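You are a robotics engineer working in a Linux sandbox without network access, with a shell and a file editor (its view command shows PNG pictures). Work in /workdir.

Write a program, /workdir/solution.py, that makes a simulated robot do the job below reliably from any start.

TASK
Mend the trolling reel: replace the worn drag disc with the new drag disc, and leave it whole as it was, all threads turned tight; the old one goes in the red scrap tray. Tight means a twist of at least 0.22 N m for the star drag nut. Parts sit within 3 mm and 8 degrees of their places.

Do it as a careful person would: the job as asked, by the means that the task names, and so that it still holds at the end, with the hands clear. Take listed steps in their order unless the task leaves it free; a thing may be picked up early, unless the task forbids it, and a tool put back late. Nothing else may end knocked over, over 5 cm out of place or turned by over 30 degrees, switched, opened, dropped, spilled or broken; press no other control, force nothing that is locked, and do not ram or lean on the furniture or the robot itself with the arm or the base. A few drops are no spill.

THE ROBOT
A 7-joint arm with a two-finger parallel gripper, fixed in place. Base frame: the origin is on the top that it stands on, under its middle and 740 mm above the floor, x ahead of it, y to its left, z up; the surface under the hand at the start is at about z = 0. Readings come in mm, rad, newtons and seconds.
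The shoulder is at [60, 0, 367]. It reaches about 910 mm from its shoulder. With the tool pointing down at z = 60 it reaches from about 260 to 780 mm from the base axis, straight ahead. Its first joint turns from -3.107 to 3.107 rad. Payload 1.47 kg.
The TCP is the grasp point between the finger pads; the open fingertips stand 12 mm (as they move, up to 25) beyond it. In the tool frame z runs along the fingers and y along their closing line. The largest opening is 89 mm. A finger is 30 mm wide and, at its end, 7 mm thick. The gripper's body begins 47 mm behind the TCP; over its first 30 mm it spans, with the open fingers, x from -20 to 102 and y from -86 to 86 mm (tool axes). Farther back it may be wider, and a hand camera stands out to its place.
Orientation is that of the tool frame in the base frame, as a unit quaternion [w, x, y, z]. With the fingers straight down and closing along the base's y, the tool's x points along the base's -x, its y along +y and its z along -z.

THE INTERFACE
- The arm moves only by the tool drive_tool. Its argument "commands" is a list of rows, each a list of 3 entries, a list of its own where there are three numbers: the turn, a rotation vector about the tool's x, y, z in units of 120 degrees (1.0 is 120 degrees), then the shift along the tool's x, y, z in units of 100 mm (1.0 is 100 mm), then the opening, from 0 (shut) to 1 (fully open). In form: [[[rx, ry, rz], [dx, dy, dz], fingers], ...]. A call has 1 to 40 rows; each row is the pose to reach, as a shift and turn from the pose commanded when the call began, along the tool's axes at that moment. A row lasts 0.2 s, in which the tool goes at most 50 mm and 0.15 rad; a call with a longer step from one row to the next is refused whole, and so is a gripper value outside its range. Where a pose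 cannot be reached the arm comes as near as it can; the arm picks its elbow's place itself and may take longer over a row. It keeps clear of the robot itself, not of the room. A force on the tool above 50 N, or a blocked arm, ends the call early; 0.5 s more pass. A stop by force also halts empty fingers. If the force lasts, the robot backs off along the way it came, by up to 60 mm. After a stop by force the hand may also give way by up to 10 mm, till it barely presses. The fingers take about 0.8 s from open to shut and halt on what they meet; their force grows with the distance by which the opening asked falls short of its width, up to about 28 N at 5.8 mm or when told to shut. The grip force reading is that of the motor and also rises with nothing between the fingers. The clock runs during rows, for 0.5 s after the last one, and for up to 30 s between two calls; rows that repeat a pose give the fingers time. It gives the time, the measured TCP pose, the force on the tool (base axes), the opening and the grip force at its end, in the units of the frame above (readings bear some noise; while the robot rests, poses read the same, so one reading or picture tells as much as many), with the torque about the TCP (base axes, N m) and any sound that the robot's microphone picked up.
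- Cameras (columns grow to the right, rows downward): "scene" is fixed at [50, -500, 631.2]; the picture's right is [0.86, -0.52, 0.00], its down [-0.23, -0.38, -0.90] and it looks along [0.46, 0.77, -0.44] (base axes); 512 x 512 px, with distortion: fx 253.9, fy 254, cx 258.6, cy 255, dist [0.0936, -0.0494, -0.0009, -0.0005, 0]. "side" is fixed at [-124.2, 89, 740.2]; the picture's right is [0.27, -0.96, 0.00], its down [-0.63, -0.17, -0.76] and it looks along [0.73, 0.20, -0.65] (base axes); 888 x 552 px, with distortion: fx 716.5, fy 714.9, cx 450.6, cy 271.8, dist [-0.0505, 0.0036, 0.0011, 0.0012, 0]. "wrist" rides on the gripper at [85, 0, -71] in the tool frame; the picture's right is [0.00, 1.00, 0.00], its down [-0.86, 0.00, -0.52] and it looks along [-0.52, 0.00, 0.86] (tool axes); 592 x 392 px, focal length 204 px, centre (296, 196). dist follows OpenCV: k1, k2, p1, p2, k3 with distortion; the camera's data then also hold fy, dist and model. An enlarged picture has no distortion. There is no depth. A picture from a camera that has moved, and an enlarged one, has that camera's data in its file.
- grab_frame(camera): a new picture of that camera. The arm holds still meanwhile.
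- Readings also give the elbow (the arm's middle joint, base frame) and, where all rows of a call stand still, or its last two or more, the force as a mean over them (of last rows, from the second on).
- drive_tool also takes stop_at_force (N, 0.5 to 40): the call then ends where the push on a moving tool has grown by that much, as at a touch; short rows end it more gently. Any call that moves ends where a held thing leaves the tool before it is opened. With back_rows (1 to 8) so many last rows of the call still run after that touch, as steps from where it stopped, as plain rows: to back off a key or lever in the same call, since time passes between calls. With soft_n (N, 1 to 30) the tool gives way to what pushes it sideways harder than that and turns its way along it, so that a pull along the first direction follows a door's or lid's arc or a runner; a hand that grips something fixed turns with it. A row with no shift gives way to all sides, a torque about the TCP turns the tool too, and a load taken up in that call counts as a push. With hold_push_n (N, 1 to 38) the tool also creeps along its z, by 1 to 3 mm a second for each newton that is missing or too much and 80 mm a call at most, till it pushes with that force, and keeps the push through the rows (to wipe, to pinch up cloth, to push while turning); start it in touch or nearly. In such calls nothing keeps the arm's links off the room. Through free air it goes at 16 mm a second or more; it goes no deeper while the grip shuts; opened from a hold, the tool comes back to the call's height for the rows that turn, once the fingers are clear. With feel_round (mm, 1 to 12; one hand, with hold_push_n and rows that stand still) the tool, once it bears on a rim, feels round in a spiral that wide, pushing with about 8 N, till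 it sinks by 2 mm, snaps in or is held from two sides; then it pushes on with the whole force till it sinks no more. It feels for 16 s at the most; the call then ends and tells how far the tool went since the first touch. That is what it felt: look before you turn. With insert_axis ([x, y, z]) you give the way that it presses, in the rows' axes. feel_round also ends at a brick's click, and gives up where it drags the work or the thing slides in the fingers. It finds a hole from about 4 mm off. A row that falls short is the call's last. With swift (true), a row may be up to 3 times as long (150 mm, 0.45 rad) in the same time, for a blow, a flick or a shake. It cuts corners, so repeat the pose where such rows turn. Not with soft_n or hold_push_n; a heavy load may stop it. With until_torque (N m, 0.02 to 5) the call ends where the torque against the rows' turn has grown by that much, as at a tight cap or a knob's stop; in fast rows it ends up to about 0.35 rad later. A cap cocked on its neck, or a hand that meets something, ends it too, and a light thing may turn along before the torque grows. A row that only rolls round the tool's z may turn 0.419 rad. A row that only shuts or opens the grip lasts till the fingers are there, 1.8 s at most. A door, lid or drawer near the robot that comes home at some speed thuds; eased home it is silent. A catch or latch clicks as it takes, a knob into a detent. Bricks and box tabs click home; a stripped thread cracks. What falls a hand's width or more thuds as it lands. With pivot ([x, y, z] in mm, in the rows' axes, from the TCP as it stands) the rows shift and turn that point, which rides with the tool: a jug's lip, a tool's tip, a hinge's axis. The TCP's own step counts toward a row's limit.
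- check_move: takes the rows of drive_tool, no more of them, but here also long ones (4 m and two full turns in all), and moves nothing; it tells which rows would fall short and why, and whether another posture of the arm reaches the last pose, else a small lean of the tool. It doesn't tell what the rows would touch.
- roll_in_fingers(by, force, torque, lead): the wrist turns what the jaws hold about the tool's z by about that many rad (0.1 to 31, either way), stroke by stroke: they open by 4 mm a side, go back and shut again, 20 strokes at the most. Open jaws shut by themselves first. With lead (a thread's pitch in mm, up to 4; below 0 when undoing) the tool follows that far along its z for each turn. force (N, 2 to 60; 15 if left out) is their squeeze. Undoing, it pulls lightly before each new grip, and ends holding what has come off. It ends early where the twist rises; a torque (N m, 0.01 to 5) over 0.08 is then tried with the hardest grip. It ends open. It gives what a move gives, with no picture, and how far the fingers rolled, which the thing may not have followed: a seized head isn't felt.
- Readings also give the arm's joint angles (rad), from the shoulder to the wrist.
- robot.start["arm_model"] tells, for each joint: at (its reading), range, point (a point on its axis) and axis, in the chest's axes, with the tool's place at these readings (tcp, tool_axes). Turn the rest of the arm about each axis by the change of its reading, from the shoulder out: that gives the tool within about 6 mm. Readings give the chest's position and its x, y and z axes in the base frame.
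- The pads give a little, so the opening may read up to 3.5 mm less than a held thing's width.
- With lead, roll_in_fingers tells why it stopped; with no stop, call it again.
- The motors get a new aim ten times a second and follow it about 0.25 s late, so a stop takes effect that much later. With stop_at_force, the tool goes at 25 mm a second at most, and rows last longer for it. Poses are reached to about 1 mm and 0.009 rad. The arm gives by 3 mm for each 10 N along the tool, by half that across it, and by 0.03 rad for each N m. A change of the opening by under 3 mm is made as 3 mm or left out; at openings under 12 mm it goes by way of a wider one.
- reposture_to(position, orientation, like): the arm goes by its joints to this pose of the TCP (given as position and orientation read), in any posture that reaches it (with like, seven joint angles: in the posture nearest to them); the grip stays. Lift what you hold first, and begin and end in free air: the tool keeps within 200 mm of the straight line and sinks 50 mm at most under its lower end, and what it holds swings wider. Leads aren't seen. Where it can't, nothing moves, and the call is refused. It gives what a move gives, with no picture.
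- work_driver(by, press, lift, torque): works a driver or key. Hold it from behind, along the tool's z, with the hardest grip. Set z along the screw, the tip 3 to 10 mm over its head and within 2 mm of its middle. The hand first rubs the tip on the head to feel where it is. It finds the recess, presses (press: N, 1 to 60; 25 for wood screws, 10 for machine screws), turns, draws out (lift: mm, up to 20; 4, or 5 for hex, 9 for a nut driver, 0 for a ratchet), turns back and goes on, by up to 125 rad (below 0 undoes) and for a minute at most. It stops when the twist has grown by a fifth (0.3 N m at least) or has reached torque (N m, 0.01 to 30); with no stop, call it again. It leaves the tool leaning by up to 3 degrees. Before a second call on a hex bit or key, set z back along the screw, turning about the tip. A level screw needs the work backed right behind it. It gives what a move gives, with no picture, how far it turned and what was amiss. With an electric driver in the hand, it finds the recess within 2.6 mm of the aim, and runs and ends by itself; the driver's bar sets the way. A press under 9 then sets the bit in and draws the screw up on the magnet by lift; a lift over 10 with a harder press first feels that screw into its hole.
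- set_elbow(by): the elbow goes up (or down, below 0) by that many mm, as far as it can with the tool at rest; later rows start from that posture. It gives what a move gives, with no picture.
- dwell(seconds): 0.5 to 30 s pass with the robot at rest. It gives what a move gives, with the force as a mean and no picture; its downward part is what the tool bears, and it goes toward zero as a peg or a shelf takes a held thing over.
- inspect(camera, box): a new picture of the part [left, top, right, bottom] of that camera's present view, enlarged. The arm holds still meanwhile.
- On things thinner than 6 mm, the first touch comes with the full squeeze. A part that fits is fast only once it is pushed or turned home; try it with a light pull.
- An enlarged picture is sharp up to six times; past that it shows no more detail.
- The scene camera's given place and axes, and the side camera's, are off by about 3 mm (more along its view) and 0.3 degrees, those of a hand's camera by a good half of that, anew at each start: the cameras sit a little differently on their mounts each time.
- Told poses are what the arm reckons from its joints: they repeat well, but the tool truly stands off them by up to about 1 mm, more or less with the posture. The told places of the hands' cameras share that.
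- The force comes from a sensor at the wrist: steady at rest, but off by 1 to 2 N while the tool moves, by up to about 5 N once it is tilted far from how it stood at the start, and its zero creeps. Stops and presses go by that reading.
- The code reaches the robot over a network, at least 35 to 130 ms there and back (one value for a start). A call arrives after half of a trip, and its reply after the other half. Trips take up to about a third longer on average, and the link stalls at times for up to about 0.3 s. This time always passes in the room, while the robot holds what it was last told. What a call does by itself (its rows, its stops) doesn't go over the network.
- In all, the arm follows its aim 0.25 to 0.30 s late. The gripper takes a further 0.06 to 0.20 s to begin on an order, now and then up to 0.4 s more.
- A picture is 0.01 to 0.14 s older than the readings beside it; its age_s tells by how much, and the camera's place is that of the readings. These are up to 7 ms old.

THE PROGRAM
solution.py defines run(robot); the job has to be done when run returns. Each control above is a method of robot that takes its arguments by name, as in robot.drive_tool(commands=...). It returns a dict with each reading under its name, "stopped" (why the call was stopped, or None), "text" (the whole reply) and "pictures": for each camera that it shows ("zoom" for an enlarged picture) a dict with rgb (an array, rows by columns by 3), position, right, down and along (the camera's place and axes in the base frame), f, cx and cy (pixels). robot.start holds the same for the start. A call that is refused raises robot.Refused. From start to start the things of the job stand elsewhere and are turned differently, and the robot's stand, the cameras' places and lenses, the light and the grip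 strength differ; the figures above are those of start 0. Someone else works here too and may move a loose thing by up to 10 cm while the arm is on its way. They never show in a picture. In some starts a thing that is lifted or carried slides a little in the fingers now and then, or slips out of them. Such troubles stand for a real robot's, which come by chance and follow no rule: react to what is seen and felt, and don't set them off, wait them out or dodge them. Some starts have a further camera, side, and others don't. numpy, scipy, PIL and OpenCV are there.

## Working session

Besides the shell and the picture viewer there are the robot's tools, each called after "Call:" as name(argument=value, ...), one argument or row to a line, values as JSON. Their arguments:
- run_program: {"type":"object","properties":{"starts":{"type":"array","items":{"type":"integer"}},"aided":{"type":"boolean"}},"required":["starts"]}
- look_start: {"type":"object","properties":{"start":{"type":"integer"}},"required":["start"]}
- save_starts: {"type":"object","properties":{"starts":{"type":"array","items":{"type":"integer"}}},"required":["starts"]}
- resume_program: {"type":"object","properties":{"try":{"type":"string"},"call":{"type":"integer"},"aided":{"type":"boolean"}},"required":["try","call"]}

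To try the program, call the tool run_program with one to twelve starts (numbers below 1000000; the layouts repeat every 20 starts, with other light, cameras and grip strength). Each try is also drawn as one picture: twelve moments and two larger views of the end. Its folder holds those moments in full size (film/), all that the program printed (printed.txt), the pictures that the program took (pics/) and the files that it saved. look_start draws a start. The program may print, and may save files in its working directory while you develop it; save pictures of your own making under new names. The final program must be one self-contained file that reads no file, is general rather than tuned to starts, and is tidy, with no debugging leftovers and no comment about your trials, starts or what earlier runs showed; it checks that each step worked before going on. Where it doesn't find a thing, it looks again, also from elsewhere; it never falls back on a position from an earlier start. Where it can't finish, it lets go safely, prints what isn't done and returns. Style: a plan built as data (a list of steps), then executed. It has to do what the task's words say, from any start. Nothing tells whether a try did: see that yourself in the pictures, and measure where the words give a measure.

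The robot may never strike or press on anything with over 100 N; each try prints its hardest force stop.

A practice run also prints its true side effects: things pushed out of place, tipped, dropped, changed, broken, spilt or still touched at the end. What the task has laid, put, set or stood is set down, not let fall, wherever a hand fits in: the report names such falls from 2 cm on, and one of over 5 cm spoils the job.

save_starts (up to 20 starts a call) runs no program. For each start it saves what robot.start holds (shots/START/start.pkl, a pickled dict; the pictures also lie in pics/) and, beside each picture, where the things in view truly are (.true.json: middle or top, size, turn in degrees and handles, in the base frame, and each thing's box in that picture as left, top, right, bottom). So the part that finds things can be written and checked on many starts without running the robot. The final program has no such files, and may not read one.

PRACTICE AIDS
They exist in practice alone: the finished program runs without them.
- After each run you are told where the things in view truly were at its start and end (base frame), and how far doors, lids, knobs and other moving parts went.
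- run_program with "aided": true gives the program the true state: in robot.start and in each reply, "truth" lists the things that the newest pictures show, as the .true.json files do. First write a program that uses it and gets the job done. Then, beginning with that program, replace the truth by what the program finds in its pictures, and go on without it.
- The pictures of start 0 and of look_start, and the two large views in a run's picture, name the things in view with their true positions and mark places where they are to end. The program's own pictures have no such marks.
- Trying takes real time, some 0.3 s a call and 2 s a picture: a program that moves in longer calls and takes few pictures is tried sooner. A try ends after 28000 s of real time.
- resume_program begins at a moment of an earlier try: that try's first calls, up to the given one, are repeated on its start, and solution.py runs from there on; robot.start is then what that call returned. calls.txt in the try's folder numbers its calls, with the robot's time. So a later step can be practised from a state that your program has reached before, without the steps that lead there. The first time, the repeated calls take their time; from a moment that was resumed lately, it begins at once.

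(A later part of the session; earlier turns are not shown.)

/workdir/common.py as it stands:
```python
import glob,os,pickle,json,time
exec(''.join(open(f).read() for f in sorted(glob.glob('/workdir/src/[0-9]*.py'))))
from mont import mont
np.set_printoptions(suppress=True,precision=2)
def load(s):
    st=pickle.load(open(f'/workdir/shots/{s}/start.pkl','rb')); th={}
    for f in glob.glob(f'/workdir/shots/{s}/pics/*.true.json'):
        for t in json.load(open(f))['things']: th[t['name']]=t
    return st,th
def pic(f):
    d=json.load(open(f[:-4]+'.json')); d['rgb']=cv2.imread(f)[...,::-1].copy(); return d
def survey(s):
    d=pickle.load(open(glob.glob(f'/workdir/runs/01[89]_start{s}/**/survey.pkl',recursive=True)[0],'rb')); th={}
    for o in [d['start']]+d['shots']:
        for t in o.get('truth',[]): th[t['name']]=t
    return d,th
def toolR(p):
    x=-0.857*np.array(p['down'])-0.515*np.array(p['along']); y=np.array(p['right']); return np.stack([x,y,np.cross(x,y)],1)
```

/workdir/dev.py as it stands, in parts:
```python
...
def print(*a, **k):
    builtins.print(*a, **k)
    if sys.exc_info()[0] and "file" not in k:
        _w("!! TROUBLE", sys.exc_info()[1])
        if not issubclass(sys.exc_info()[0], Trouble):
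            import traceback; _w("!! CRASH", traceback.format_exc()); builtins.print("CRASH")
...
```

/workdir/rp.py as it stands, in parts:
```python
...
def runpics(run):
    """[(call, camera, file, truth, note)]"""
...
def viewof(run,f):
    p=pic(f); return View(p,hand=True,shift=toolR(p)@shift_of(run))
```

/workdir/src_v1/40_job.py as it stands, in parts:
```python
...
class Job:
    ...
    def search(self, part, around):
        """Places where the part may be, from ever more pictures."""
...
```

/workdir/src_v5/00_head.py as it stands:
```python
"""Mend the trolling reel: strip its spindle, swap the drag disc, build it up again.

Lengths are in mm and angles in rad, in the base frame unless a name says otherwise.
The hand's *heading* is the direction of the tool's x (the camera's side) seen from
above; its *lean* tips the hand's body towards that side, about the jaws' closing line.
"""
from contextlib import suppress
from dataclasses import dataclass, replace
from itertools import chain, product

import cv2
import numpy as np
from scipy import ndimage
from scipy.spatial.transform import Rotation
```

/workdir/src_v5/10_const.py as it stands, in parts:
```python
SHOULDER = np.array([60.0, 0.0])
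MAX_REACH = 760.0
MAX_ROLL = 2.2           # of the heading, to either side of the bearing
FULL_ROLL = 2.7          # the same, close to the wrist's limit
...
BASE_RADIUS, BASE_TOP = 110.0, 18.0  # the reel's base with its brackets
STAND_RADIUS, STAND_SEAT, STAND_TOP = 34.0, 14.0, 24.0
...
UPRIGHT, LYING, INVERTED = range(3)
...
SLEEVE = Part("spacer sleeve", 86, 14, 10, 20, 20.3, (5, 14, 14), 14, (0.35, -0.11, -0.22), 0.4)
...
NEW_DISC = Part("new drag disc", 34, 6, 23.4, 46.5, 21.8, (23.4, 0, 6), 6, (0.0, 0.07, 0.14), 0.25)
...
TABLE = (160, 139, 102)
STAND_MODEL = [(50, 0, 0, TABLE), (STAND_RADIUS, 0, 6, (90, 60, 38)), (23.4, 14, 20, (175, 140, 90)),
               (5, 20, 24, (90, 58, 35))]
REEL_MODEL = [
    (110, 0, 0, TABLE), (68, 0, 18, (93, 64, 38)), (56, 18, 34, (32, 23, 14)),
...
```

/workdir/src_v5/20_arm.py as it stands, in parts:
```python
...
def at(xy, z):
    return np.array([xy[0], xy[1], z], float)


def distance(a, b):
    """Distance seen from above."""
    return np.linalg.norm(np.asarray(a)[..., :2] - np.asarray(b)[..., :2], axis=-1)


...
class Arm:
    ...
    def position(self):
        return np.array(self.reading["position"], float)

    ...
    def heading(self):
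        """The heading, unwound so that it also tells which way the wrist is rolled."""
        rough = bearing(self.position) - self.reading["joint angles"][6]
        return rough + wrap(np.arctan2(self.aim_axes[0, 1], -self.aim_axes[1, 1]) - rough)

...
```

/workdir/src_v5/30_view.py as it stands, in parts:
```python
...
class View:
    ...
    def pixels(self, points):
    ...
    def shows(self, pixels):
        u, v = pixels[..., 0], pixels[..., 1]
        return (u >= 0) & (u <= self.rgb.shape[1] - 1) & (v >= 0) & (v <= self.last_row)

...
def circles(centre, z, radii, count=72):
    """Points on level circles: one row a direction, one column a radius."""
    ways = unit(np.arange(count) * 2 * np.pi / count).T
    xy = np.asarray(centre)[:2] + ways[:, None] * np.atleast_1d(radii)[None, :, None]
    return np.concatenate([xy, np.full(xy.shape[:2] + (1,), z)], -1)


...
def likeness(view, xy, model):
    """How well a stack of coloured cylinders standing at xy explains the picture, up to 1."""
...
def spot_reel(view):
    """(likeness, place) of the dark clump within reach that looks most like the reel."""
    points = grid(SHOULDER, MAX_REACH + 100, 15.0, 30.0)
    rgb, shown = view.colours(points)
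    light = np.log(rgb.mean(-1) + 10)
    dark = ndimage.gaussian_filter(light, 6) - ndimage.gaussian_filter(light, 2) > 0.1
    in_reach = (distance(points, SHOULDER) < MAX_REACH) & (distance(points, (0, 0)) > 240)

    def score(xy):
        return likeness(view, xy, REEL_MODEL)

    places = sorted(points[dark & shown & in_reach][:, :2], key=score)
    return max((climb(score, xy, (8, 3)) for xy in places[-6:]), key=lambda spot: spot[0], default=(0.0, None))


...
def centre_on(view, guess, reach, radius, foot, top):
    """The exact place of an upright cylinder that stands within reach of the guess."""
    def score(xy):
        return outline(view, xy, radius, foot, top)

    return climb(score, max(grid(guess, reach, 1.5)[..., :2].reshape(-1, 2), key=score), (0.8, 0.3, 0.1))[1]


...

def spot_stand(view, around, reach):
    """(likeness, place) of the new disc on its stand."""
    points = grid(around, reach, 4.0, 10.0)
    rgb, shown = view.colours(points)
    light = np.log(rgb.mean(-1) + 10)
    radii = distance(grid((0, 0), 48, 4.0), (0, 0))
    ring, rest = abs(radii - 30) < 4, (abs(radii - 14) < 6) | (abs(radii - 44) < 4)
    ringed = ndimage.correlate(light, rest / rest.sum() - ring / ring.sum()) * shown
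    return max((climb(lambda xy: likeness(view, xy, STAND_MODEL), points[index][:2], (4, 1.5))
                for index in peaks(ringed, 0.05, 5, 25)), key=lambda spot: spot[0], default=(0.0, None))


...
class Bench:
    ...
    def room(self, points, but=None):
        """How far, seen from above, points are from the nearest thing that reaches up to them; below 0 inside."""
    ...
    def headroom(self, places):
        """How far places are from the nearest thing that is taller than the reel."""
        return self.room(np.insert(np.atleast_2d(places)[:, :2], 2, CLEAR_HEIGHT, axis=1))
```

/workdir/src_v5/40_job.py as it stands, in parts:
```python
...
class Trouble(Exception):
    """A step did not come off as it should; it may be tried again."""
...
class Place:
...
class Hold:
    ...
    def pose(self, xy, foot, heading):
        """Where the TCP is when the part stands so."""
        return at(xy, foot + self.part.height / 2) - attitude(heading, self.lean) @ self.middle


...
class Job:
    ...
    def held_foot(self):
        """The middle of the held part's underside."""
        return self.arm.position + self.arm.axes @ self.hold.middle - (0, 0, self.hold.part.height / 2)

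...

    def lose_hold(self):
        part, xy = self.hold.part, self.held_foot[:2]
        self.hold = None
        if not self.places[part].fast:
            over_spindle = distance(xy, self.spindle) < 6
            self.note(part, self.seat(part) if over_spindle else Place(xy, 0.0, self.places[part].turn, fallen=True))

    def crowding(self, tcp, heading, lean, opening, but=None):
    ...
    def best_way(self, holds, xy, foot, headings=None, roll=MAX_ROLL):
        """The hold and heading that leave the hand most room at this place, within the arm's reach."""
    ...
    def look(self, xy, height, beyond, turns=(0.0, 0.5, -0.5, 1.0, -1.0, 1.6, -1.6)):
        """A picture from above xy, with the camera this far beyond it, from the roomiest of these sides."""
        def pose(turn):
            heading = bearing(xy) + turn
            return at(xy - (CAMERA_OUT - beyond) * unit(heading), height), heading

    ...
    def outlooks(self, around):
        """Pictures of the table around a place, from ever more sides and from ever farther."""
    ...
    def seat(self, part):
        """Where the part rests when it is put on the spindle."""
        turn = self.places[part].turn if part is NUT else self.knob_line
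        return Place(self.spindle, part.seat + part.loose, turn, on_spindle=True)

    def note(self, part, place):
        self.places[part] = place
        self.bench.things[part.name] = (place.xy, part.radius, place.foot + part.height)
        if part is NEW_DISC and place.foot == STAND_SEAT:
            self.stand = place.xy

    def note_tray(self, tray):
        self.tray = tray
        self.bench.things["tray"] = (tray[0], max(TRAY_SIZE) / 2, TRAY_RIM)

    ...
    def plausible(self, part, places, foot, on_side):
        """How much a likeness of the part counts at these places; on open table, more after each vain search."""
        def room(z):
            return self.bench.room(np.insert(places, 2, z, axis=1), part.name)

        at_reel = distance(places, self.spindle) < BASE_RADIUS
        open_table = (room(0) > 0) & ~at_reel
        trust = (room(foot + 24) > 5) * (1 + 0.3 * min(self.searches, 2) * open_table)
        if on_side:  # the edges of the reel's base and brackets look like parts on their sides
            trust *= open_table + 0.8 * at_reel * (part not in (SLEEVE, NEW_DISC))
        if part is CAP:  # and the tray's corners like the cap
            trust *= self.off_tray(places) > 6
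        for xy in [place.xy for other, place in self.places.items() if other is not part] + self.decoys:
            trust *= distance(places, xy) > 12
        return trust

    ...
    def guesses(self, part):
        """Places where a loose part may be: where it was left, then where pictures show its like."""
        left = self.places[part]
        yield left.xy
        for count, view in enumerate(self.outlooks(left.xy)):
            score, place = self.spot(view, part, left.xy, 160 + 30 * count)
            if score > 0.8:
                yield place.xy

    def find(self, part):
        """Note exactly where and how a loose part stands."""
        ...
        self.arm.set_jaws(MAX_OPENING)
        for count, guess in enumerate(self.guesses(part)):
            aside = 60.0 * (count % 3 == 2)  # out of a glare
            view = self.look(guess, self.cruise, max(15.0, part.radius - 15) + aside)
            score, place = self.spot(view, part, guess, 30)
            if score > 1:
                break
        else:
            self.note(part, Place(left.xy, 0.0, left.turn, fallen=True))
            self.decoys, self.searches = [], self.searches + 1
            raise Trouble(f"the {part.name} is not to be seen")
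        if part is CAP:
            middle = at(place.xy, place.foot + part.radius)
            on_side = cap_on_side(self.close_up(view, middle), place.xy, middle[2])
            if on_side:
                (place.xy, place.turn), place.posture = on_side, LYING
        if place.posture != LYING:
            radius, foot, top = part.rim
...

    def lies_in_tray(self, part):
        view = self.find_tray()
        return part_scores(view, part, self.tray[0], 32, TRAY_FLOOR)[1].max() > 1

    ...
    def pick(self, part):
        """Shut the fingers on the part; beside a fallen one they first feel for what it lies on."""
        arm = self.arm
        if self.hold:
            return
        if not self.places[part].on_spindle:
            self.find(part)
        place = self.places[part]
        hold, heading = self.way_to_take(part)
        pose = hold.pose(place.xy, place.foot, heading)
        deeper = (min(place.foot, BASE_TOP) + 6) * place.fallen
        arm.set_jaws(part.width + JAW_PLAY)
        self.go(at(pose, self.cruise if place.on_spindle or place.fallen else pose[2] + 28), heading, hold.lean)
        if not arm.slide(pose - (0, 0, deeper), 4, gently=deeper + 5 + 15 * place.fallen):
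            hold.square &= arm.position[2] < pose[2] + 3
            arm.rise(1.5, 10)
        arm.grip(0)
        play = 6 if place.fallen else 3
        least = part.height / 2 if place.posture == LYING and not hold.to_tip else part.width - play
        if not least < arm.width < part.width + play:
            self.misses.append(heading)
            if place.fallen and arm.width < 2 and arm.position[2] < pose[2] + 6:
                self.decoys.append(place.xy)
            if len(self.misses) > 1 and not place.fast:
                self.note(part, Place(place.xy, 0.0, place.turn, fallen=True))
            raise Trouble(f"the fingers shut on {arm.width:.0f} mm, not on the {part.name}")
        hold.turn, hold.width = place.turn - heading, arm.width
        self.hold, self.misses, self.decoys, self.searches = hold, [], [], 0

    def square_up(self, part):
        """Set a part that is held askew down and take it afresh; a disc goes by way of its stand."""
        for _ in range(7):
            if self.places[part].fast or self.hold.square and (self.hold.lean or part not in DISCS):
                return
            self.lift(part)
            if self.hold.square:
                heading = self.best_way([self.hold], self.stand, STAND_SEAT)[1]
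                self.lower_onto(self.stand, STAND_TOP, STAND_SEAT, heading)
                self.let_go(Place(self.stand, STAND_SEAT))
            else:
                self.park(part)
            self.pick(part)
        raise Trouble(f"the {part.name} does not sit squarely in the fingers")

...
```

```bash
cd /workdir && sed -n 690,720p src/40_job.py; cat build.sh dev.py drops2.py res2.py lg.sh; ls runs | tail -5; ls runs/$(ls runs | tail -1)
```

```text
    def recover(self):
        """After trouble: keep hold of a part only if it comes up freely, and rise clear."""
        arm = self.arm

        def rises():
            return arm.aim[2] > self.cruise - 3 or arm.rise(self.cruise - arm.aim[2], 15)

        if self.hold and (self.places[self.hold.part].fast or not rises()):
            self.lose_hold()
        if not self.hold:
            if arm.jaws == 0:
                arm.grip(arm.width + JAW_PLAY)
            rises()
        if self.fell_short and self.spindle is not None:
            self.fell_short = False
            self.go(at(self.spindle, SURVEY_HEIGHT), bearing(self.spindle))
            arm.tuck_elbow()

    def give_up(self):
        """Set down what is held and move clear."""
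        for _ in range(3):
            with suppress(Exception):
                self.recover()
                if self.hold:
                    self.park(self.hold.part)
                self.withdraw()
                return
#!/bin/bash
cd /workdir; cat src/[0-9]*.py "$@" > solution.py


# ======== development hooks
_log = open("log.txt", "w")
_STD = ('clock', 'position', 'orientation', 'wrist_force', 'ft_torque', 'width', 'grip_force', 'joint angles', 'elbow', 'chest', 'joints allow', 'mean force')
def _w(*a):
    print(*a, file=_log, flush=True)
class _Spy:
    def __init__(s, robot):
        s._r = robot; s.start = robot.start; s.Refused = robot.Refused; s.n = 0; s.pics = 0
    def __getattr__(s, name):
        f = getattr(s._r, name)
        def call(**k):
            try:
                o = f(**k)
            except s.Refused as e:
                _w("   REFUSED", name, e); raise
            s.n += 1
            opts = {a: (round(b, 2) if isinstance(b, float) else b) for a, b in k.items() if a not in ("commands", "insert_axis", "position", "orientation", "like")}
            line = "%4d %s%s %s" % (s.n, name[:5], len(k["commands"]) if "commands" in k else "", " ".join("%s=%s" % (a[:7], b) for a, b in opts.items()))
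            if "position" in o:
                line += " t%.0f p%s F%s Tz%.2f w%.1f j3,7 %.1f %.1f j5,6 %.1f %.1f" % (o["clock"], o["position"], o["wrist_force"], o["ft_torque"][2], o["width"], o["joint angles"][2], o["joint angles"][6], o["joint angles"][4], o["joint angles"][5])
            if name in ("grab_frame", "inspect"):
                line += " | " + "; ".join("%s %s y%.0f t%.0f" % (t["name"].split()[-1] if "disc" not in t["name"] else t["name"][:4], [int(x) for x in t["centre"]], t["yaw"], t["tilt"]) for t in o.get("truth", []) if "centre" in t and t["name"] != "leaflet")
                if "truth" in o:
                    import json
                    json.dump(o["truth"], open("truth_%03d.json" % s.n, "w"))
            else:
                extra = [l[:230] for l in o["text"].split("\n") if not l.startswith(_STD)]
                if extra: line += " | " + " / ".join(extra)
            _w(line.replace(", ", ","))
            return o
        return call
def _traced(name):
    f = getattr(Job, name)
    def g(self, *a, **k):
        r = f(self, *a, **k)
        if name == "find": _w("   FOUND", a[0].name, self.places[a[0]].xy.round(1), "foot", self.places[a[0]].foot, "turn %.0f" % np.degrees(self.places[a[0]].turn), "posture", self.places[a[0]].posture)
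        if name == "spot": _w("   SPOT", a[1].name, "%.2f" % r[0], r[1] and r[1].xy is not None and (np.round(r[1].xy), r[1].foot, r[1].posture))
        if name == "lies_in_tray": _w("   INTRAY", r)
        if name == "find_tray": _w("   TRAY", self.tray[0].round(1), "%.0f" % np.degrees(self.tray[1]))
        if name == "best_way": _w("   HEADING %.0f (bearing %.0f)" % (np.degrees(r[1]), np.degrees(bearing(a[1]))), r[0].middle)
        return r
    setattr(Job, name, g)
for _n in ("find", "find_tray", "best_way", "spot", "lies_in_tray"): _traced(_n)
DROPS = {}
INHAND = False
_dropped = {}
_step = [None]
_go = Job.go
def _go2(self, position, heading, lean=0.0):
    arm = self.arm
    if self.hold and distance(arm.aim, position) > 100 and _step[0] not in _dropped and DROPS:
        rng = np.random.default_rng(int(abs(self.spindle[0] * 1e4)) + self.robot.n)
        _dropped[_step[0]] = 1
        if rng.random() < DROPS.get(self.hold.part.name.split()[-1], 0):
            height = max(self.cruise, position[2])
            stops = [(at(arm.aim, height), None, None)] if arm.aim[2] < height - 3 else []
            stops += [(at(position, height), heading, lean)] + [(position, heading, lean)] * bool(position[2] < height)
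            poses = arm.route(stops, 40.0)[:34]
            way = np.cumsum([0] + [np.linalg.norm(a[0] - b[0]) for a, b in zip(poses, poses[1:])])
            k = max(int(np.searchsorted(way, rng.random() * way[-1])) - 2, 0)
            rows = [arm.row(*p) for p in poses[:k + 3]]
            for r in rows[k:]: r[2] = (self.hold.part.width + 12) / MAX_OPENING
            _w("   DROP", self.hold.part.name, "at", poses[min(k + 2, len(poses) - 1)][0].round(), "spindle", self.spindle.round())
            arm.drive(rows); arm.trust_reading(); arm.grip(0)
            self.check_hold()
    _go(self, position, heading, lean)
    if self.hold and "truth" in self.robot.start and INHAND:
        o = self.robot.grab_frame(camera="wrist")
        for t in o["truth"]:
            if t["name"] == self.hold.part.name:
                _w("   INHAND", t["name"], (self.arm.axes.T @ (np.array(t["centre"]) - self.arm.position) - self.hold.middle).round(1), "tilt", t["tilt"])
Job.go = _go2
_carry = carry_out
def carry_out(job, title, part, actions):
    _w("==", title)
    import pickle
    _step[0] = title
    state = {k: v for k, v in job.__dict__.items() if k not in ("robot", "arm", "bench", "places", "hold")}
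    state["places"] = {p.name: dict(q.__dict__) for p, q in job.places.items()}
    state["bench"] = job.bench and job.bench.__dict__
    state["armstate"] = (job.arm.aim, job.arm.aim_axes, job.arm.jaws)
    if part is not None and not job.hold: pickle.dump(state, open("state_%03d.pkl" % job.robot.n, "wb"))
    ok = _carry(job, title, part, actions)
    if title.startswith("measure"): _w("   spindle", job.spindle.round(2), "shift", job.camera_shift.round(2), "knobs %.1f" % np.degrees(job.knob_line))
    if part is NUT: _w("   nut_turns %.2f" % job.nut_turns)
    return ok
import builtins, sys
def print(*a, **k):
    builtins.print(*a, **k)
    if sys.exc_info()[0] and "file" not in k:
        _w("!! TROUBLE", sys.exc_info()[1])
        if not issubclass(sys.exc_info()[0], Trouble):
            import traceback; _w("!! CRASH", traceback.format_exc()); builtins.print("CRASH")
_recover = Job.recover
def _rec(self):
    self.robot.grab_frame(camera="wrist")
    _recover(self)
Job.recover = _rec
_run = run
def run(robot):
    _run(_Spy(robot))
DROPS.update(ring=0.25, disc=0.35, nut=0.25, sleeve=0.15, cap=0.15, spool=0.15)

def run(robot):
    import pickle
    r = _Spy(robot); pos = np.array(robot.start["position"])
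    f, title, part, steps = min(CASES, key=lambda c: distance(c[0], pos))[1:]
    st = pickle.load(open("/workdir/runs/" + f, "rb")); job = Job(r)
    parts = {p.name: p for p in (CAP, NUT, SLEEVE, RING, SPOOL, WORN_DISC, NEW_DISC)}
    job.places = {parts[k]: Place(**v) for k, v in st.pop("places").items()}
    job.bench = Bench.__new__(Bench); job.bench.__dict__.update(st.pop("bench")); st.pop("armstate")
    job.__dict__.update(st); job.note(part, Place(pos[:2], 0.0, fallen=True))
    for step in PLAN[[t for t, *_ in PLAN].index(title):][:steps]:
        if not carry_out(job, *step):
            job.give_up(); print("Not done:", step[0]); return
    job.withdraw(); print("done")
CASES = [((348, 176), "043_start192/state_323.pkl", "screw the nut tight", NUT, 1),
         ((454, -337), "043_start194/state_135.pkl", "fit the new disc", NEW_DISC, 1)]
_run2 = run
_note = Job.note
def _note2(self, part, place):
    _note(self, part, place)
    if self.stand is not None and distance(self.stand, (543, -449)) < 3 and part is NEW_DISC: self.stand = np.array([551.4, -445.7])
Job.note = _note2
#!/bin/bash
# lg.sh run from to [width]
awk -v a="$2" -v b="$3" 'index($0,"== " a)==1{p=1} b!=""&&index($0,"== " b)==1{p=0} p' /workdir/runs/$1/log.txt | sed -e 's/stop_at=/sf=/; s/ j3,7 .*[0-9] |/ |/; s/ j3,7 .*//; s/drive/d/; s/grab_ camera=/pic /' -e "s/the commanded pose now lies on the row's line.*/[line]/" -e 's/the commanded pose is now the measured one/[meas]/; s/stopped in row/stop/; s/the force on the tool changed by as much as was asked/force/; s/the torque grew by the amount asked/torque/' | cut -c1-${4:-200}
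048_start107
048_start108
048_start109
048_start110
048_start111
calls.txt
film
film.png
log.txt
pics
printed.txt
solution.py
state_016.pkl
state_026.pkl
state_094.pkl
state_103.pkl
state_130.pkl
state_139.pkl
state_153.pkl
truth_004.json
truth_006.json
truth_008.json
truth_009.json
truth_010.json
truth_012.json
truth_014.json
truth_016.json
truth_111.json
truth_115.json
truth_117.json
truth_119.json
truth_146.json
truth_153.json
truth_155.json
truth_164.json
truth_167.json
truth_169.json
truth_171.json
truth_177.json
truth_181.json
truth_183.json
truth_185.json
truth_190.json
truth_194.json
truth_199.json
truth_203.json
truth_208.json
truth_212.json
truth_217.json
truth_221.json
truth_223.json
truth_225.json
truth_230.json
truth_234.json
truth_239.json
truth_243.json
truth_248.json
```

```bash
cd /workdir && for s in 100 101 102 103 104 105 106 107 108 109 110 111; do echo "--- $s: $(tail -1 runs/048_start$s/printed.txt | cut -c1-150)"; grep -E "DROP|!!" runs/048_start$s/log.txt | cut -c1-140 | head -14; done
```

```text
--- 100: Not done: fit the new disc; fit the spool; turn the spool as it was; fit the pressure ring; fit the sleeve; screw the nut tight; push on the cap; move
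   DROP new drag disc at [384. 283. 162.] spindle [380. 285.]
!! TROUBLE the new drag disc slipped out of the fingers
!! TROUBLE the fingers shut on 31 mm, not on the new drag disc
!! TROUBLE the fingers shut on 32 mm, not on the new drag disc
!! TROUBLE the fingers shut on 0 mm, not on the new drag disc
!! TROUBLE the fingers shut on 0 mm, not on the new drag disc
!! TROUBLE the fingers shut on 0 mm, not on the new drag disc
!! TROUBLE the fingers shut on 0 mm, not on the new drag disc
!! TROUBLE the new drag disc does not go down its peg
!! TROUBLE the new drag disc does not go down its peg
--- 101: The reel is mended.
   DROP pressure ring at [378. 192. 171.] spindle [330. 285.]
!! TROUBLE the pressure ring slipped out of the fingers
   DROP pressure ring at [330. 285. 166.] spindle [330. 285.]
!! TROUBLE the pressure ring slipped out of the fingers
!! TROUBLE the fingers shut on 10 mm, not on the pressure ring
!! TROUBLE the fingers shut on 10 mm, not on the pressure ring
--- 102: Not done: take off the spool; take off the worn disc; put the worn disc in the tray; fit the new disc; fit the spool; turn the spool as it was; fit th
   DROP star drag nut at [ 128. -405.  170.] spindle [ 285. -330.]
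!! TROUBLE the star drag nut slipped out of the fingers
   DROP reel spool at [ 145. -334.  198.] spindle [ 285. -330.]
!! TROUBLE the reel spool slipped out of the fingers
!! TROUBLE the fingers shut on 0 mm, not on the reel spool
!! TROUBLE the fingers shut on 0 mm, not on the reel spool
!! TROUBLE the fingers shut on 0 mm, not on the reel spool
!! TROUBLE the fingers shut on 0 mm, not on the reel spool
!! TROUBLE the fingers shut on 0 mm, not on the reel spool
!! TROUBLE the fingers shut on 0 mm, not on the reel spool
!! TROUBLE the fingers shut on 0 mm, not on the reel spool
!! TROUBLE the fingers shut on 0 mm, not on the reel spool
--- 103: The reel is mended.
   DROP reel spool at [ 221. -361.  198.] spindle [ 285. -330.]
!! TROUBLE the reel spool slipped out of the fingers
!! TROUBLE the fingers shut on 0 mm, not on the reel spool
   DROP pressure ring at [ 234. -386.  171.] spindle [ 285. -330.]
!! TROUBLE the pressure ring slipped out of the fingers
!! TROUBLE the fingers shut on 0 mm, not on the spacer sleeve
!! TROUBLE the nut slid past its thread, so it is upside down
!! TROUBLE the star drag nut slipped out of the fingers
!! TROUBLE the nut slid past its thread, so it is upside down
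--- 104: Not done: take off the nut; take off the sleeve; take off the pressure ring; take off the spool; take off the worn disc; put the worn disc in the tray
   DROP spindle cap at [389.  99. 172.] spindle [331. 185.]
!! TROUBLE the spindle cap slipped out of the fingers
   DROP star drag nut at [338. 142. 170.] spindle [331. 185.]
!! TROUBLE the star drag nut slipped out of the fingers
!! TROUBLE the arm fell short
!! TROUBLE the fingers shut on 0 mm, not on the star drag nut
!! TROUBLE the fingers shut on 0 mm, not on the star drag nut
!! TROUBLE the fingers shut on 0 mm, not on the star drag nut
!! TROUBLE the fingers shut on 0 mm, not on the star drag nut
!! TROUBLE the fingers shut on 0 mm, not on the star drag nut
!! TROUBLE the fingers shut on 0 mm, not on the star drag nut
!! TROUBLE the fingers shut on 0 mm, not on the star drag nut
--- 105: The reel is mended.
   DROP pressure ring at [431. 157. 171.] spindle [380. 285.]
!! TROUBLE the pressure ring slipped out of the fingers
   DROP reel spool at [381.  25. 198.] spindle [380. 285.]
!! TROUBLE the reel spool slipped out of the fingers
--- 106: Not done: take off the spool; take off the worn disc; put the worn disc in the tray; fit the new disc; fit the spool; turn the spool as it was; fit th
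   DROP pressure ring at [ 58. 426. 171.] spindle [102. 506.]
!! TROUBLE the pressure ring slipped out of the fingers
   DROP reel spool at [181. 421. 198.] spindle [102. 506.]
!! TROUBLE the reel spool slipped out of the fingers
!! TROUBLE the reel spool is not to be seen
!! TROUBLE the reel spool is not to be seen
!! TROUBLE the reel spool is not to be seen
!! TROUBLE the reel spool is not to be seen
!! TROUBLE the reel spool is not to be seen
!! TROUBLE the reel spool is not to be seen
!! TROUBLE the reel spool is out of reach
!! TROUBLE the reel spool is not to be seen
--- 107: The reel is mended.
   DROP spacer sleeve at [322. 110. 134.] spindle [330. 286.]
!! TROUBLE the spacer sleeve slipped out of the fingers
   DROP worn drag disc at [334. 288. 210.] spindle [330. 286.]
!! TROUBLE the worn drag disc slipped out of the fingers
   DROP new drag disc at [368. 297. 166.] spindle [330. 286.]
!! TROUBLE the new drag disc slipped out of the fingers
!! TROUBLE the fingers shut on 0 mm, not on the reel spool
   DROP spindle cap at [445. 209. 172.] spindle [330. 286.]
!! TROUBLE the spindle cap slipped out of the fingers
--- 108: The reel is mended.
   DROP new drag disc at [368. 174. 166.] spindle [330. 185.]
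!! TROUBLE the new drag disc slipped out of the fingers
!! TROUBLE the fingers shut on 0 mm, not on the new drag disc
--- 109: The reel is mended.
   DROP pressure ring at [498.  84. 139.] spindle [330. 235.]
!! TROUBLE the pressure ring slipped out of the fingers
--- 110: Not done: put the worn disc in the tray; fit the new disc; fit the spool; turn the spool as it was; fit the pressure ring; fit the sleeve; screw the n
   DROP spacer sleeve at [125. 642.  96.] spindle [285. 570.]
!! TROUBLE the spacer sleeve slipped out of the fingers
   DROP pressure ring at [151. 627. 171.] spindle [285. 570.]
!! TROUBLE the pressure ring slipped out of the fingers
   DROP worn drag disc at [287. 552. 210.] spindle [285. 570.]
!! TROUBLE the worn drag disc slipped out of the fingers
!! TROUBLE the worn drag disc is not to be seen
!! TROUBLE the worn drag disc is not to be seen
!! TROUBLE the worn drag disc is not to be seen
!! TROUBLE the worn drag disc is not to be seen
!! TROUBLE the worn drag disc is not to be seen
!! TROUBLE the worn drag disc is not to be seen
!! TROUBLE the fingers shut on 0 mm, not on the worn drag disc
!! TROUBLE the worn drag disc is not to be seen
--- 111: Not done: fit the new disc; fit the spool; turn the spool as it was; fit the pressure ring; fit the sleeve; screw the nut tight; push on the cap; move
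   DROP pressure ring at [530. 229.  94.] spindle [330. 285.]
!! TROUBLE the pressure ring slipped out of the fingers
!! TROUBLE the new drag disc slipped out of the fingers
!! TROUBLE the fingers shut on 0 mm, not on the new drag disc
!! TROUBLE the fingers shut on 0 mm, not on the new drag disc
!! TROUBLE the fingers shut on 0 mm, not on the new drag disc
!! TROUBLE the fingers shut on 0 mm, not on the new drag disc
!! TROUBLE the fingers shut on 0 mm, not on the new drag disc
!! TROUBLE the fingers shut on 0 mm, not on the new drag disc
!! TROUBLE the fingers shut on 0 mm, not on the new drag disc
!! TROUBLE the fingers shut on 0 mm, not on the new drag disc
```

```bash
cd /workdir && cat det3.py edge2.py rp.py | head -120
```

```text
from ds import *
import collections,sys
D=dataset(); R=collections.defaultdict(list)
names=[n for n in PARTS if len(sys.argv)<2 or any(a in n for a in sys.argv[1:])]
for j,x in enumerate(D):
    v=x['v']; wide=v.origin[2]>300
    for name in names:
        p=PARTS[name]; t=x['truth'].get(name)
        if not t: continue
        c=np.array(t['centre'])
        if -5<c[2]<11+p.height/2 and v.shows(v.pixels(circles(c,c[2],p.radius+3,8))).all() and distance(c,v.origin)/(v.origin[2]-c[2])<(1.0 if wide else 0.35) and not (wide and j%3):
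            pts,s,k=part_scores(v,p,c+(3,3,0),30 if not wide else 100,0)
            near=distance(pts,c)<(8 if p is not SPOOL else 12); i=np.argmax(s*near)
            R[name,wide,'true'].append((s[i],x['run'],t['tilt'],int(k[i][0]),round(float(distance(pts[i],c)),1),int(np.degrees(k[i][1])),t['yaw']))
        if j%4==1:
            pts,s,k=part_scores(v,p,v.origin,250 if wide else 95,0)
            s=s*(x['b'].headroom(pts)>30)*(distance(pts,x['spindle'])>57)
            if p is SLEEVE: s=s*((k[:,0]!=LYING)|(distance(pts,x['spindle'])>110))
            for o,u in x['truth'].items():
                if o==name or o=='reel spool': s=s*(distance(pts,u['centre'])>(PARTS[o].radius+(p.radius+15 if o==name else 0)))
            i=s.argmax(); R[name,wide,'false'].append((s[i],x['run'],pts[i].round()))
for name in names:
    for wide in (False,True):
        T=sorted(R[name,wide,'true'],key=lambda a:a[0]); F=sorted(R[name,wide,'false'],key=lambda a:-a[0])
        print('%-15s %s n%d'%(name,'wide ' if wide else 'close',len(T)),np.percentile([a[0] for a in T],[0,10,50,100]),'false',np.percentile([a[0] for a in F],[100,95,50]), [(round(float(a[0]),2),a[1],a[2]) for a in T[:2]], F[0][1:])
for name in ('spindle cap','spacer sleeve'):
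    print(name,collections.Counter((int(a[2]),a[3]) for a in R[name,False,'true']))

from ds import *
for run,name,c in (('runs/039_start161','star drag nut',(552,102,21)),('runs/039_start168','new drag disc',(328,64,23)),('runs/039_start160','pressure ring',(325,339,33))):
    c=np.array(c,float); L=[]; p=PARTS[name]; foot=18 if c[2]>30 else 0
    for n,cam,f,tr,nx in runpics(run):
        if cam!='wrist' or n<{'1':330,'8':185,'0':120}[run[-1]]: continue
        v=viewof(run,f)
        if v.shows(v.pixels(circles(c,c[2],25,8))).all() and not any(np.linalg.norm(v.origin-o[2].origin)<20 for o in L): L.append((distance(c,v.origin)/(v.origin[2]-c[2]),n,v))
    L.sort(key=lambda a:a[0]); print(name)
    for s,n,v in L[:8]:
        o=[]
        for side in (True,False):
            pts,sc,k=part_scores(v,p,c,110,foot,side); i=np.argmax(sc*(distance(pts,c)<15)); o.append("%.2f d%.0f t%.0f"%(sc[i],distance(pts[i],c),np.degrees(k[i][1])))
        print("  slope %.2f z%.0f"%(s,v.origin[2]),o)
D=dataset(); import collections
for name,p in PARTS.items():
    if p in (SPOOL,CAP): continue
    F=collections.defaultdict(list); T=[]
    for j,x in enumerate(D):
        v=x['v']; wide=v.origin[2]>300; t=x['truth'].get(name)
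        if p is SLEEVE and t and t['tilt']==90 and t['centre'][2]<12 and v.shows(v.pixels(circles(t['centre'],9,14,8))).all() and distance(t['centre'],v.origin)/v.origin[2]<0.4:
            pts,s,k=part_scores(v,p,np.array(t['centre'])+3,100 if wide else 30,0,True); T.append(round(float((s*(distance(pts,t['centre'])<8)).max()),2))
        if j%7: continue
        for foot in (0,18):
            pts,s,k=part_scores(v,p,v.origin,250 if wide else 95,foot,True)
            out=distance(pts,x['spindle'])
            s=s*(x['b'].headroom(pts)>30)*(out>62)*((out<110) if foot else (x['b'].room(np.insert(pts,2,0,axis=1))>0))
            for o,u in x['truth'].items():
                if o in PARTS: s=s*(distance(pts,u['centre'])>(PARTS[o].radius+(p.radius+15 if o==name else 0)))
            i=s.argmax(); F[foot,wide].append((s[i],x['run'],pts[i].round()))
    print(name,T)
    for k,f in sorted(F.items()):
        f.sort(key=lambda a:-a[0]); print('   foot,wide',k,np.percentile([a[0] for a in f],[100,95,80,50]),f[0][1:],f[1][1:])
# run pictures with their truth
from common import *
import re
def runpics(run):
    """[(call, camera, file, truth, note)]"""
    files=sorted(glob.glob(f'{run}/pics/*.png')); files=[f for f in files if not os.path.basename(f).startswith('000')]
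    log=open(f'{run}/log.txt').read().split('\n')
    calls=[(i,l) for i,l in enumerate(log) if re.match(r'\s*\d+ (grab_|inspe)',l)]
    out=[]; step=None
    for (i,l),f in zip(calls,files):
        n=int(l.split()[0]); tf=f'{run}/truth_{n:03d}.json'
        tr={t['name']:t for t in json.load(open(tf))} if os.path.exists(tf) else {}
        out.append((n,os.path.basename(f)[4:-4],f,tr,log[i+1] if i+1<len(log) else ''))
    assert len(calls)==len(files),(len(calls),len(files))
    return out
def shift_of(run):
    m=re.search(r'shift \[(.*?)\]',open(f'{run}/log.txt').read()); return np.array([float(x) for x in m.group(1).split()])
def viewof(run,f):
    p=pic(f); return View(p,hand=True,shift=toolR(p)@shift_of(run))
```

```bash
cd /workdir && python3 - <<'EOF'
import re
def sub(path, old, new):
    s = open(path).read()
    assert s.count(old) == 1, (path, old, s.count(old))
    open(path, "w").write(s.replace(old, new))

sub("src/00_head.py", "import numpy as np", "import numpy as np")
sub("src/10_const.py" if "MAX_REACH = 760.0" in open("src/10_const.py").read() else "src/00_head.py",
    "MAX_REACH = 760.0\n", "MAX_REACH = 760.0        # from the shoulder\nMIN_REACH = 240.0        # from the base's axis\n")
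sub("src/30_view.py", "(distance(points, (0, 0)) > 240)", "(distance(points, (0, 0)) > MIN_REACH)")

J = "src/40_job.py"
sub(J, '''    def lose_hold(self):
        part, xy = self.hold.part, self.held_foot[:2]
        self.hold = None
        if not self.places[part].fast:
            over_spindle = distance(xy, self.spindle) < 6
            self.note(part, self.seat(part) if over_spindle else Place(xy, 0.0, self.places[part].turn, fallen=True))
''', '''    def lose_hold(self):
        part, xy = self.hold.part, self.held_foot[:2]
        self.hold = None
        if not self.places[part].fast:
            self.note_lost(part, xy, maybe_seated=True)
''')
sub(J, '''    def note_tray(self, tray):
''', '''    def note_lost(self, part, xy, maybe_seated=False):
        """A part is to be sought around xy; one lost near the reel may have slid down the spindle."""
        seated = maybe_seated and distance(xy, self.spindle) < BASE_RADIUS
        self.note(part, self.seat(part) if seated else Place(xy, 0.0, self.places[part].turn, fallen=True))

    def note_tray(self, tray):
''')
sub(J, '''            self.note(part, Place(left.xy, 0.0, left.turn, fallen=True))
            self.decoys, self.searches''', '''            self.note_lost(part, left.xy, maybe_seated=self.searches == 1)
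            self.decoys, self.searches''')
sub(J, '''        open_table = (room(0) > 0) & ~at_reel
        trust = (room(foot + 24) > 5) * (1 + 0.3 * min(self.searches, 2) * open_table)
        if on_side:  # the edges of the reel's base and brackets look like parts on their sides
            trust *= open_table + 0.8 * at_reel * (part not in (SLEEVE, NEW_DISC))
''', '''        open_table = (room(0) > 6) & (self.bench.headroom(places) > 25) & ~at_reel
        in_reach = (room(foot + 24) > 5) & (distance(places, (0, 0)) > MIN_REACH)
        trust = in_reach * (1 + 0.3 * min(self.searches, 2) * open_table)
        if on_side:  # the straight edges of other things look like parts on their sides
            trust *= open_table + 0.8 * at_reel * (part not in (SLEEVE, NEW_DISC))
''')
sub(J, '''        if not self.places[part].on_spindle:
            self.find(part)
        place = self.places[part]
''', '''        left = self.places[part]
        if not left.on_spindle:
            self.find(part)
        place = self.places[part]
''')
sub(J, '''            self.misses.append(heading)
            if place.fallen and arm.width < 2 and arm.position[2] < pose[2] + 6:
                self.decoys.append(place.xy)
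            if len(self.misses) > 1 and not place.fast:
                self.note(part, Place(place.xy, 0.0, place.turn, fallen=True))
            raise Trouble''', '''            self.note_miss(part, left.xy, heading, arm.position[2] - pose[2])
            raise Trouble''')
sub(J, '''    def square_up(self, part):
''', '''    def note_miss(self, part, left_at, heading, short):
        """Draw the lesson from fingers that stopped so far short of their depth and did not find the part."""
        place = self.places[part]
        swept = short + place.foot * (place.posture != LYING) < 6
        if place.fallen and self.arm.width < 2 and swept:
            self.decoys.append(place.xy)
        elif not place.on_spindle:
            self.misses.append(heading)
            if len(self.misses) > 1:
                self.note_lost(part, place.xy)
            return
        if not place.fast:
            self.misses = []
            self.note_lost(part, left_at)

    def square_up(self, part):
''')
EOF
grep -n "note_miss" -A16 src/40_job.py | sed -n 1,50p; cat ds.py common.py | head -70
```

```text
434:            self.note_miss(part, left.xy, heading, arm.position[2] - pose[2])
435-            raise Trouble(f"the fingers shut on {arm.width:.0f} mm, not on the {part.name}")
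436-        hold.turn, hold.width = place.turn - heading, arm.width
437-        self.hold, self.misses, self.decoys, self.searches = hold, [], [], 0
438-
439:    def note_miss(self, part, left_at, heading, short):
440-        """Draw the lesson from fingers that stopped so far short of their depth and did not find the part."""
441-        place = self.places[part]
442-        swept = short + place.foot * (place.posture != LYING) < 6
443-        if place.fallen and self.arm.width < 2 and swept:
444-            self.decoys.append(place.xy)
445-        elif not place.on_spindle:
446-            self.misses.append(heading)
447-            if len(self.misses) > 1:
448-                self.note_lost(part, place.xy)
449-            return
450-        if not place.fast:
451-            self.misses = []
452-            self.note_lost(part, left_at)
453-
454-    def square_up(self, part):
455-        """Set a part that is held askew down and take it afresh; a disc goes by way of its stand."""
# dataset of wrist pictures with truth
from sc import *
from rp import runpics, viewof
def build():
    out=[]
    for s in SS:
        d=scatter(s)
        for sh in d['shots']:
            out.append(dict(run='032_%d'%s,view=sh['view'],truth=dict(d['known']),spindle=d['spindle'],bench=d['bench']))
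    for run in sorted(glob.glob('runs/02[34]_*')):
        st=sorted(glob.glob(run+'/state_*.pkl'))
        st=pickle.load(open(st[0],'rb')); k=0
        for n,cam,f,tr,nx in runpics(run):
            if cam!='wrist' or n<20 or not tr: continue
            k+=1
            if '023' in run and (k%2 or k>60): continue
            v=viewof(run,f); dd=dict(v.__dict__); dd['rgb']=v.rgb.astype(np.uint8)
            out.append(dict(run=run[5:]+'_c%d'%n,view=dd,truth=tr,spindle=st['spindle'],bench=st['bench']))
    pickle.dump(out,open('v/ds.pkl','wb')); print(len(out))
def dataset():
    D=pickle.load(open('/workdir/v/ds.pkl','rb'))
    for x in D:
        v=View.__new__(View); v.__dict__.update(x['view']); v.rgb=v.rgb.astype(np.float32); x['v']=v
        b=Bench.__new__(Bench); b.__dict__.update(x['bench']); x['b']=b
    return D
if __name__=='__main__':
    build()
    D=dataset(); import collections
    S=collections.defaultdict(list)
    for x in D:
        v=x['v']; 
        pts=grid(v.origin,200,8.0); rgb,sh=v.colours(pts); ref=np.median(np.log(rgb[sh]+15),0)
        for name,p in PARTS.items():
            t=x['truth'].get(name)
            if not t or t['centre'][2]>30 or 25<t['tilt']<155: continue
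            c=np.array(t['centre']); off=distance(c,v.origin)/(v.origin[2]-c[2])
            if off>0.7: continue
            r={CAP:4,NUT:9,SLEEVE:7.5,RING:10,SPOOL:28}.get(p,14)
            rgb,sh=v.colours(circles(c,c[2]-p.height/2+p.face,[r],24))
            if not sh.all(): continue
            m=np.median(np.log(rgb[:,0]+15),0)-ref
            S[name].append([m.mean(),m[0]-m[1],m[1]-m[2]])
        S['table'].append([ref.mean(),ref[0]-ref[1],ref[1]-ref[2]])
    for k,a in S.items():
        q=np.percentile(a,[3,50,97],axis=0); print(k,len(a),'L',q[:,0],'RG',q[:,1],'GB',q[:,2])
import glob,os,pickle,json,time
exec(''.join(open(f).read() for f in sorted(glob.glob('/workdir/src/[0-9]*.py'))))
from mont import mont
np.set_printoptions(suppress=True,precision=2)
def load(s):
    st=pickle.load(open(f'/workdir/shots/{s}/start.pkl','rb')); th={}
    for f in glob.glob(f'/workdir/shots/{s}/pics/*.true.json'):
        for t in json.load(open(f))['things']: th[t['name']]=t
    return st,th
def pic(f):
    d=json.load(open(f[:-4]+'.json')); d['rgb']=cv2.imread(f)[...,::-1].copy(); return d
def survey(s):
    d=pickle.load(open(glob.glob(f'/workdir/runs/01[89]_start{s}/**/survey.pkl',recursive=True)[0],'rb')); th={}
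    for o in [d['start']]+d['shots']:
        for t in o.get('truth',[]): th[t['name']]=t
    return d,th
def toolR(p):
    x=-0.857*np.array(p['down'])-0.515*np.array(p['along']); y=np.array(p['right']); return np.stack([x,y,np.cross(x,y)],1)
```

```bash
cd /workdir && python3 - <<'EOF'
def sub(path, old, new):
    s = open(path).read()
    assert s.count(old) == 1, (path, old, s.count(old))
    open(path, "w").write(s.replace(old, new))
J = "src/40_job.py"
s = open(J).read()
a = s.index("    def note_miss("); b = s.index("    def square_up(")
s = s[:a] + '''    def note_miss(self, part, left_at, heading, deep_enough):
        """The fingers missed a loose part: either it is not there, or it wants another heading."""
        place = self.places[part]
        doubtful = place.fallen and (place.posture == LYING or len(self.misses) > 1)
        if place.on_spindle or doubtful and deep_enough and self.arm.width < 2:
            self.decoys.append(place.xy)
            self.note_lost(part, left_at)
        else:
            self.misses.append(heading)
            if len(self.misses) > 1:
                self.note_lost(part, place.xy)

''' + s[b:]
open(J, "w").write(s)
sub(J, '''            self.note_miss(part, left.xy, heading, arm.position[2] - pose[2])
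''', '''            if not place.fast:
                self.note_miss(part, left.xy, heading, deep_enough=arm.position[2] < pose[2] + 6)
''')
sub(J, "maybe_seated=self.searches == 1", "maybe_seated=not self.searches")
EOF
cat > es.py <<'EOF'
from common import *
from rp import runpics, viewof
import re
EMPTY=[(50, 0, 0, TABLE), (STAND_RADIUS, 0, 6, (90, 60, 38)), (5, 6, 24, (90, 58, 35))]
ims=[]
for run in sorted(glob.glob('runs/041_*'))[:12]:
    sts=sorted(glob.glob(run+'/state_*.pkl'))
    st=pickle.load(open(sts[-1],'rb')); stand=st['stand']
    log=open(run+'/log.txt').read()
    n0=int(re.search(r'== fit the spool\n\s*(\d+)',log).group(1))
    best=None
    for n,cam,f,tr,nx in runpics(run):
        if cam!='wrist' or n<n0: continue
        v=viewof(run,f); px=v.pixels(circles(stand,0,50,8))
        if v.shows(px).all():
            d=distance(stand,v.origin)
            if best is None or d<best[0]: best=(d,v)
    if best:
        v=best[1]; u,w=v.pixels(at(stand,6)).astype(int)
        r=70; im=np.pad(v.rgb,((r,r),(r,r),(0,0)))[w:w+2*r,u:u+2*r]
        ims.append(cv2.resize(im.astype(np.uint8),(280,280),interpolation=cv2.INTER_CUBIC))
        print(run,round(best[0]),'%.2f %.2f'%(likeness(v,stand,EMPTY),likeness(v,stand,STAND_MODEL)))
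while len(ims)%4: ims.append(ims[0]*0)
cv2.imwrite('v/m.png',np.vstack([np.hstack(ims[i:i+4]) for i in range(0,len(ims),4)])[...,::-1])
EOF
python3 es.py
```

```text
runs/041_start180 182 0.76 0.30
runs/041_start183 104 0.83 0.36
runs/041_start184 96 0.85 0.41
runs/041_start187 102 0.87 0.30
runs/041_start188 104 0.86 0.33
runs/041_start189 200 0.81 0.31
runs/041_start190 123 0.82 0.28
runs/041_start191 110 0.82 0.34
```

View /workdir/v/m.png

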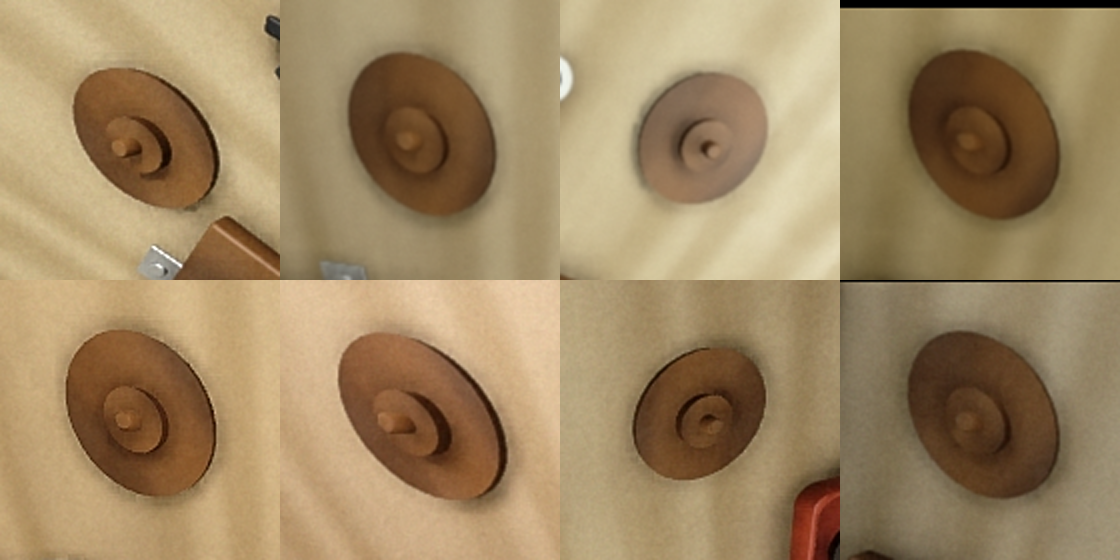

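```bash
cd /workdir && python3 - <<'EOF'
def sub(path, old, new):
    s = open(path).read()
    assert s.count(old) == 1, (path, old, s.count(old))
    open(path, "w").write(s.replace(old, new))
C="src/10_const.py"; V="src/30_view.py"; J = "src/40_job.py"
sub(C, '''STAND_MODEL = [(50, 0, 0, TABLE), (STAND_RADIUS, 0, 6, (90, 60, 38)), (23.4, 14, 20, (175, 140, 90)),
               (5, 20, 24, (90, 58, 35))]
''', '''EMPTY_STAND = [(50, 0, 0, TABLE), (STAND_RADIUS, 0, 6, (90, 60, 38))]
FULL_STAND = EMPTY_STAND + [(23.4, 14, 20, (175, 140, 90)), (5, 20, 24, (90, 58, 35))]
''')
sub(C, "REEL_MODEL = [", "WHOLE_REEL = [")
sub(V, "REEL_MODEL", "WHOLE_REEL")
sub(V, '''def spot_stand(view, around, reach):
    """(likeness, place) of the new disc on its stand."""''', '''def spot_stand(view, around, reach, model=FULL_STAND):
    """(likeness, place) of the stand that the new disc comes on."""''')
sub(V, "STAND_MODEL", "model")
sub(J, '''    def lies_in_tray(self, part):
''', '''    def find_empty_stand(self):
        for view in chain([self.look(self.stand, self.cruise + 30, 30.0)], self.outlooks(self.stand)):
            score, xy = spot_stand(view, self.stand, 130, EMPTY_STAND)
            if score > 0.7:
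                self.stand = centre_on(view, xy, 5, STAND_RADIUS, 0, 6)
                return
        raise Trouble("the stand is not to be seen")

    def lies_in_tray(self, part):
''')
sub(J, '''            if self.hold.square:
                heading = self.best_way([self.hold], self.stand''', '''            if self.hold.square:
                self.find_empty_stand()
                heading = self.best_way([self.hold], self.stand''')
EOF
cat > es2.py <<'EOF'
from common import *
from rp import runpics, viewof
import re
for run in sorted(glob.glob('runs/041_*'))[:12]:
    sts=sorted(glob.glob(run+'/state_*.pkl'))
    st=pickle.load(open(sts[-1],'rb')); stand=st['stand']
    log=open(run+'/log.txt').read()
    n0=int(re.search(r'== fit the spool\n\s*(\d+)',log).group(1))
    T=[];F=[]
    for n,cam,f,tr,nx in runpics(run):
        if cam!='wrist': continue
        v=viewof(run,f); px=v.pixels(circles(stand,0,50,8))
        if n>n0 and v.shows(px).all() and distance(stand,v.origin)<200:
            s,xy=spot_stand(v,stand+(40,30),130,EMPTY_STAND); xy=centre_on(v,xy,5,STAND_RADIUS,0,6)
            T.append((round(s,2),round(float(distance(xy,stand)),1),round(float(distance(stand,v.origin)))))
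        elif n>14:
            s,xy=spot_stand(v,v.origin,130,EMPTY_STAND)
            if xy is not None and distance(xy,stand)>40: F.append((round(s,2),round(float(distance(xy,st['spindle'])))))
    print(run,T,sorted(F)[-4:])
EOF
python3 es2.py
```

```text
runs/041_start180 [(0.79, 1.9, 182), (0.73, 0.6, 195)] [(0.34, 10), (0.46, 330), (0.5, 185), (0.52, 184)]
runs/041_start181 [] [(0.37, 262), (0.46, 179), (0.46, 180), (0.46, 181)]
runs/041_start182 [] [(0.34, 50), (0.36, 250), (0.49, 184), (0.5, 183)]
runs/041_start183 [(0.83, 0.4, 104)] [(0.39, 96), (0.39, 189), (0.54, 179), (0.55, 179)]
runs/041_start184 [(0.85, 0.8, 96)] [(0.35, 54), (0.36, 62), (0.53, 182), (0.56, 181)]
runs/041_start185 [] [(0.47, 180), (0.47, 296), (0.48, 177), (0.48, 181)]
runs/041_start186 [] [(0.38, 50), (0.4, 98), (0.49, 183), (0.51, 183)]
runs/041_start187 [(0.87, 0.6, 102)] [(0.37, 239), (0.47, 96), (0.52, 179), (0.52, 182)]
runs/041_start188 [(0.86, 0.7, 104), (0.79, 0.1, 104)] [(0.48, 182), (0.52, 178), (0.52, 179), (0.52, 180)]
runs/041_start189 [] [(0.33, 14), (0.33, 101), (0.44, 94), (0.53, 181)]
runs/041_start190 [(0.85, 1.8, 123)] [(0.34, 47), (0.35, 11), (0.52, 180), (0.52, 182)]
runs/041_start191 [(0.82, 0.8, 110)] [(0.35, 8), (0.42, 96), (0.54, 179), (0.56, 184)]
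```

```bash
cd /workdir && sed -i 's/            if score > 0.7:$/            if score > 0.65:/' src/40_job.py && grep -n "score > 0.65" src/40_job.py && ./build.sh dev.py drops2.py && python3 -c "import solution" && awk 'length>120' src/*.py
```

```text
377:            if score > 0.65:
```

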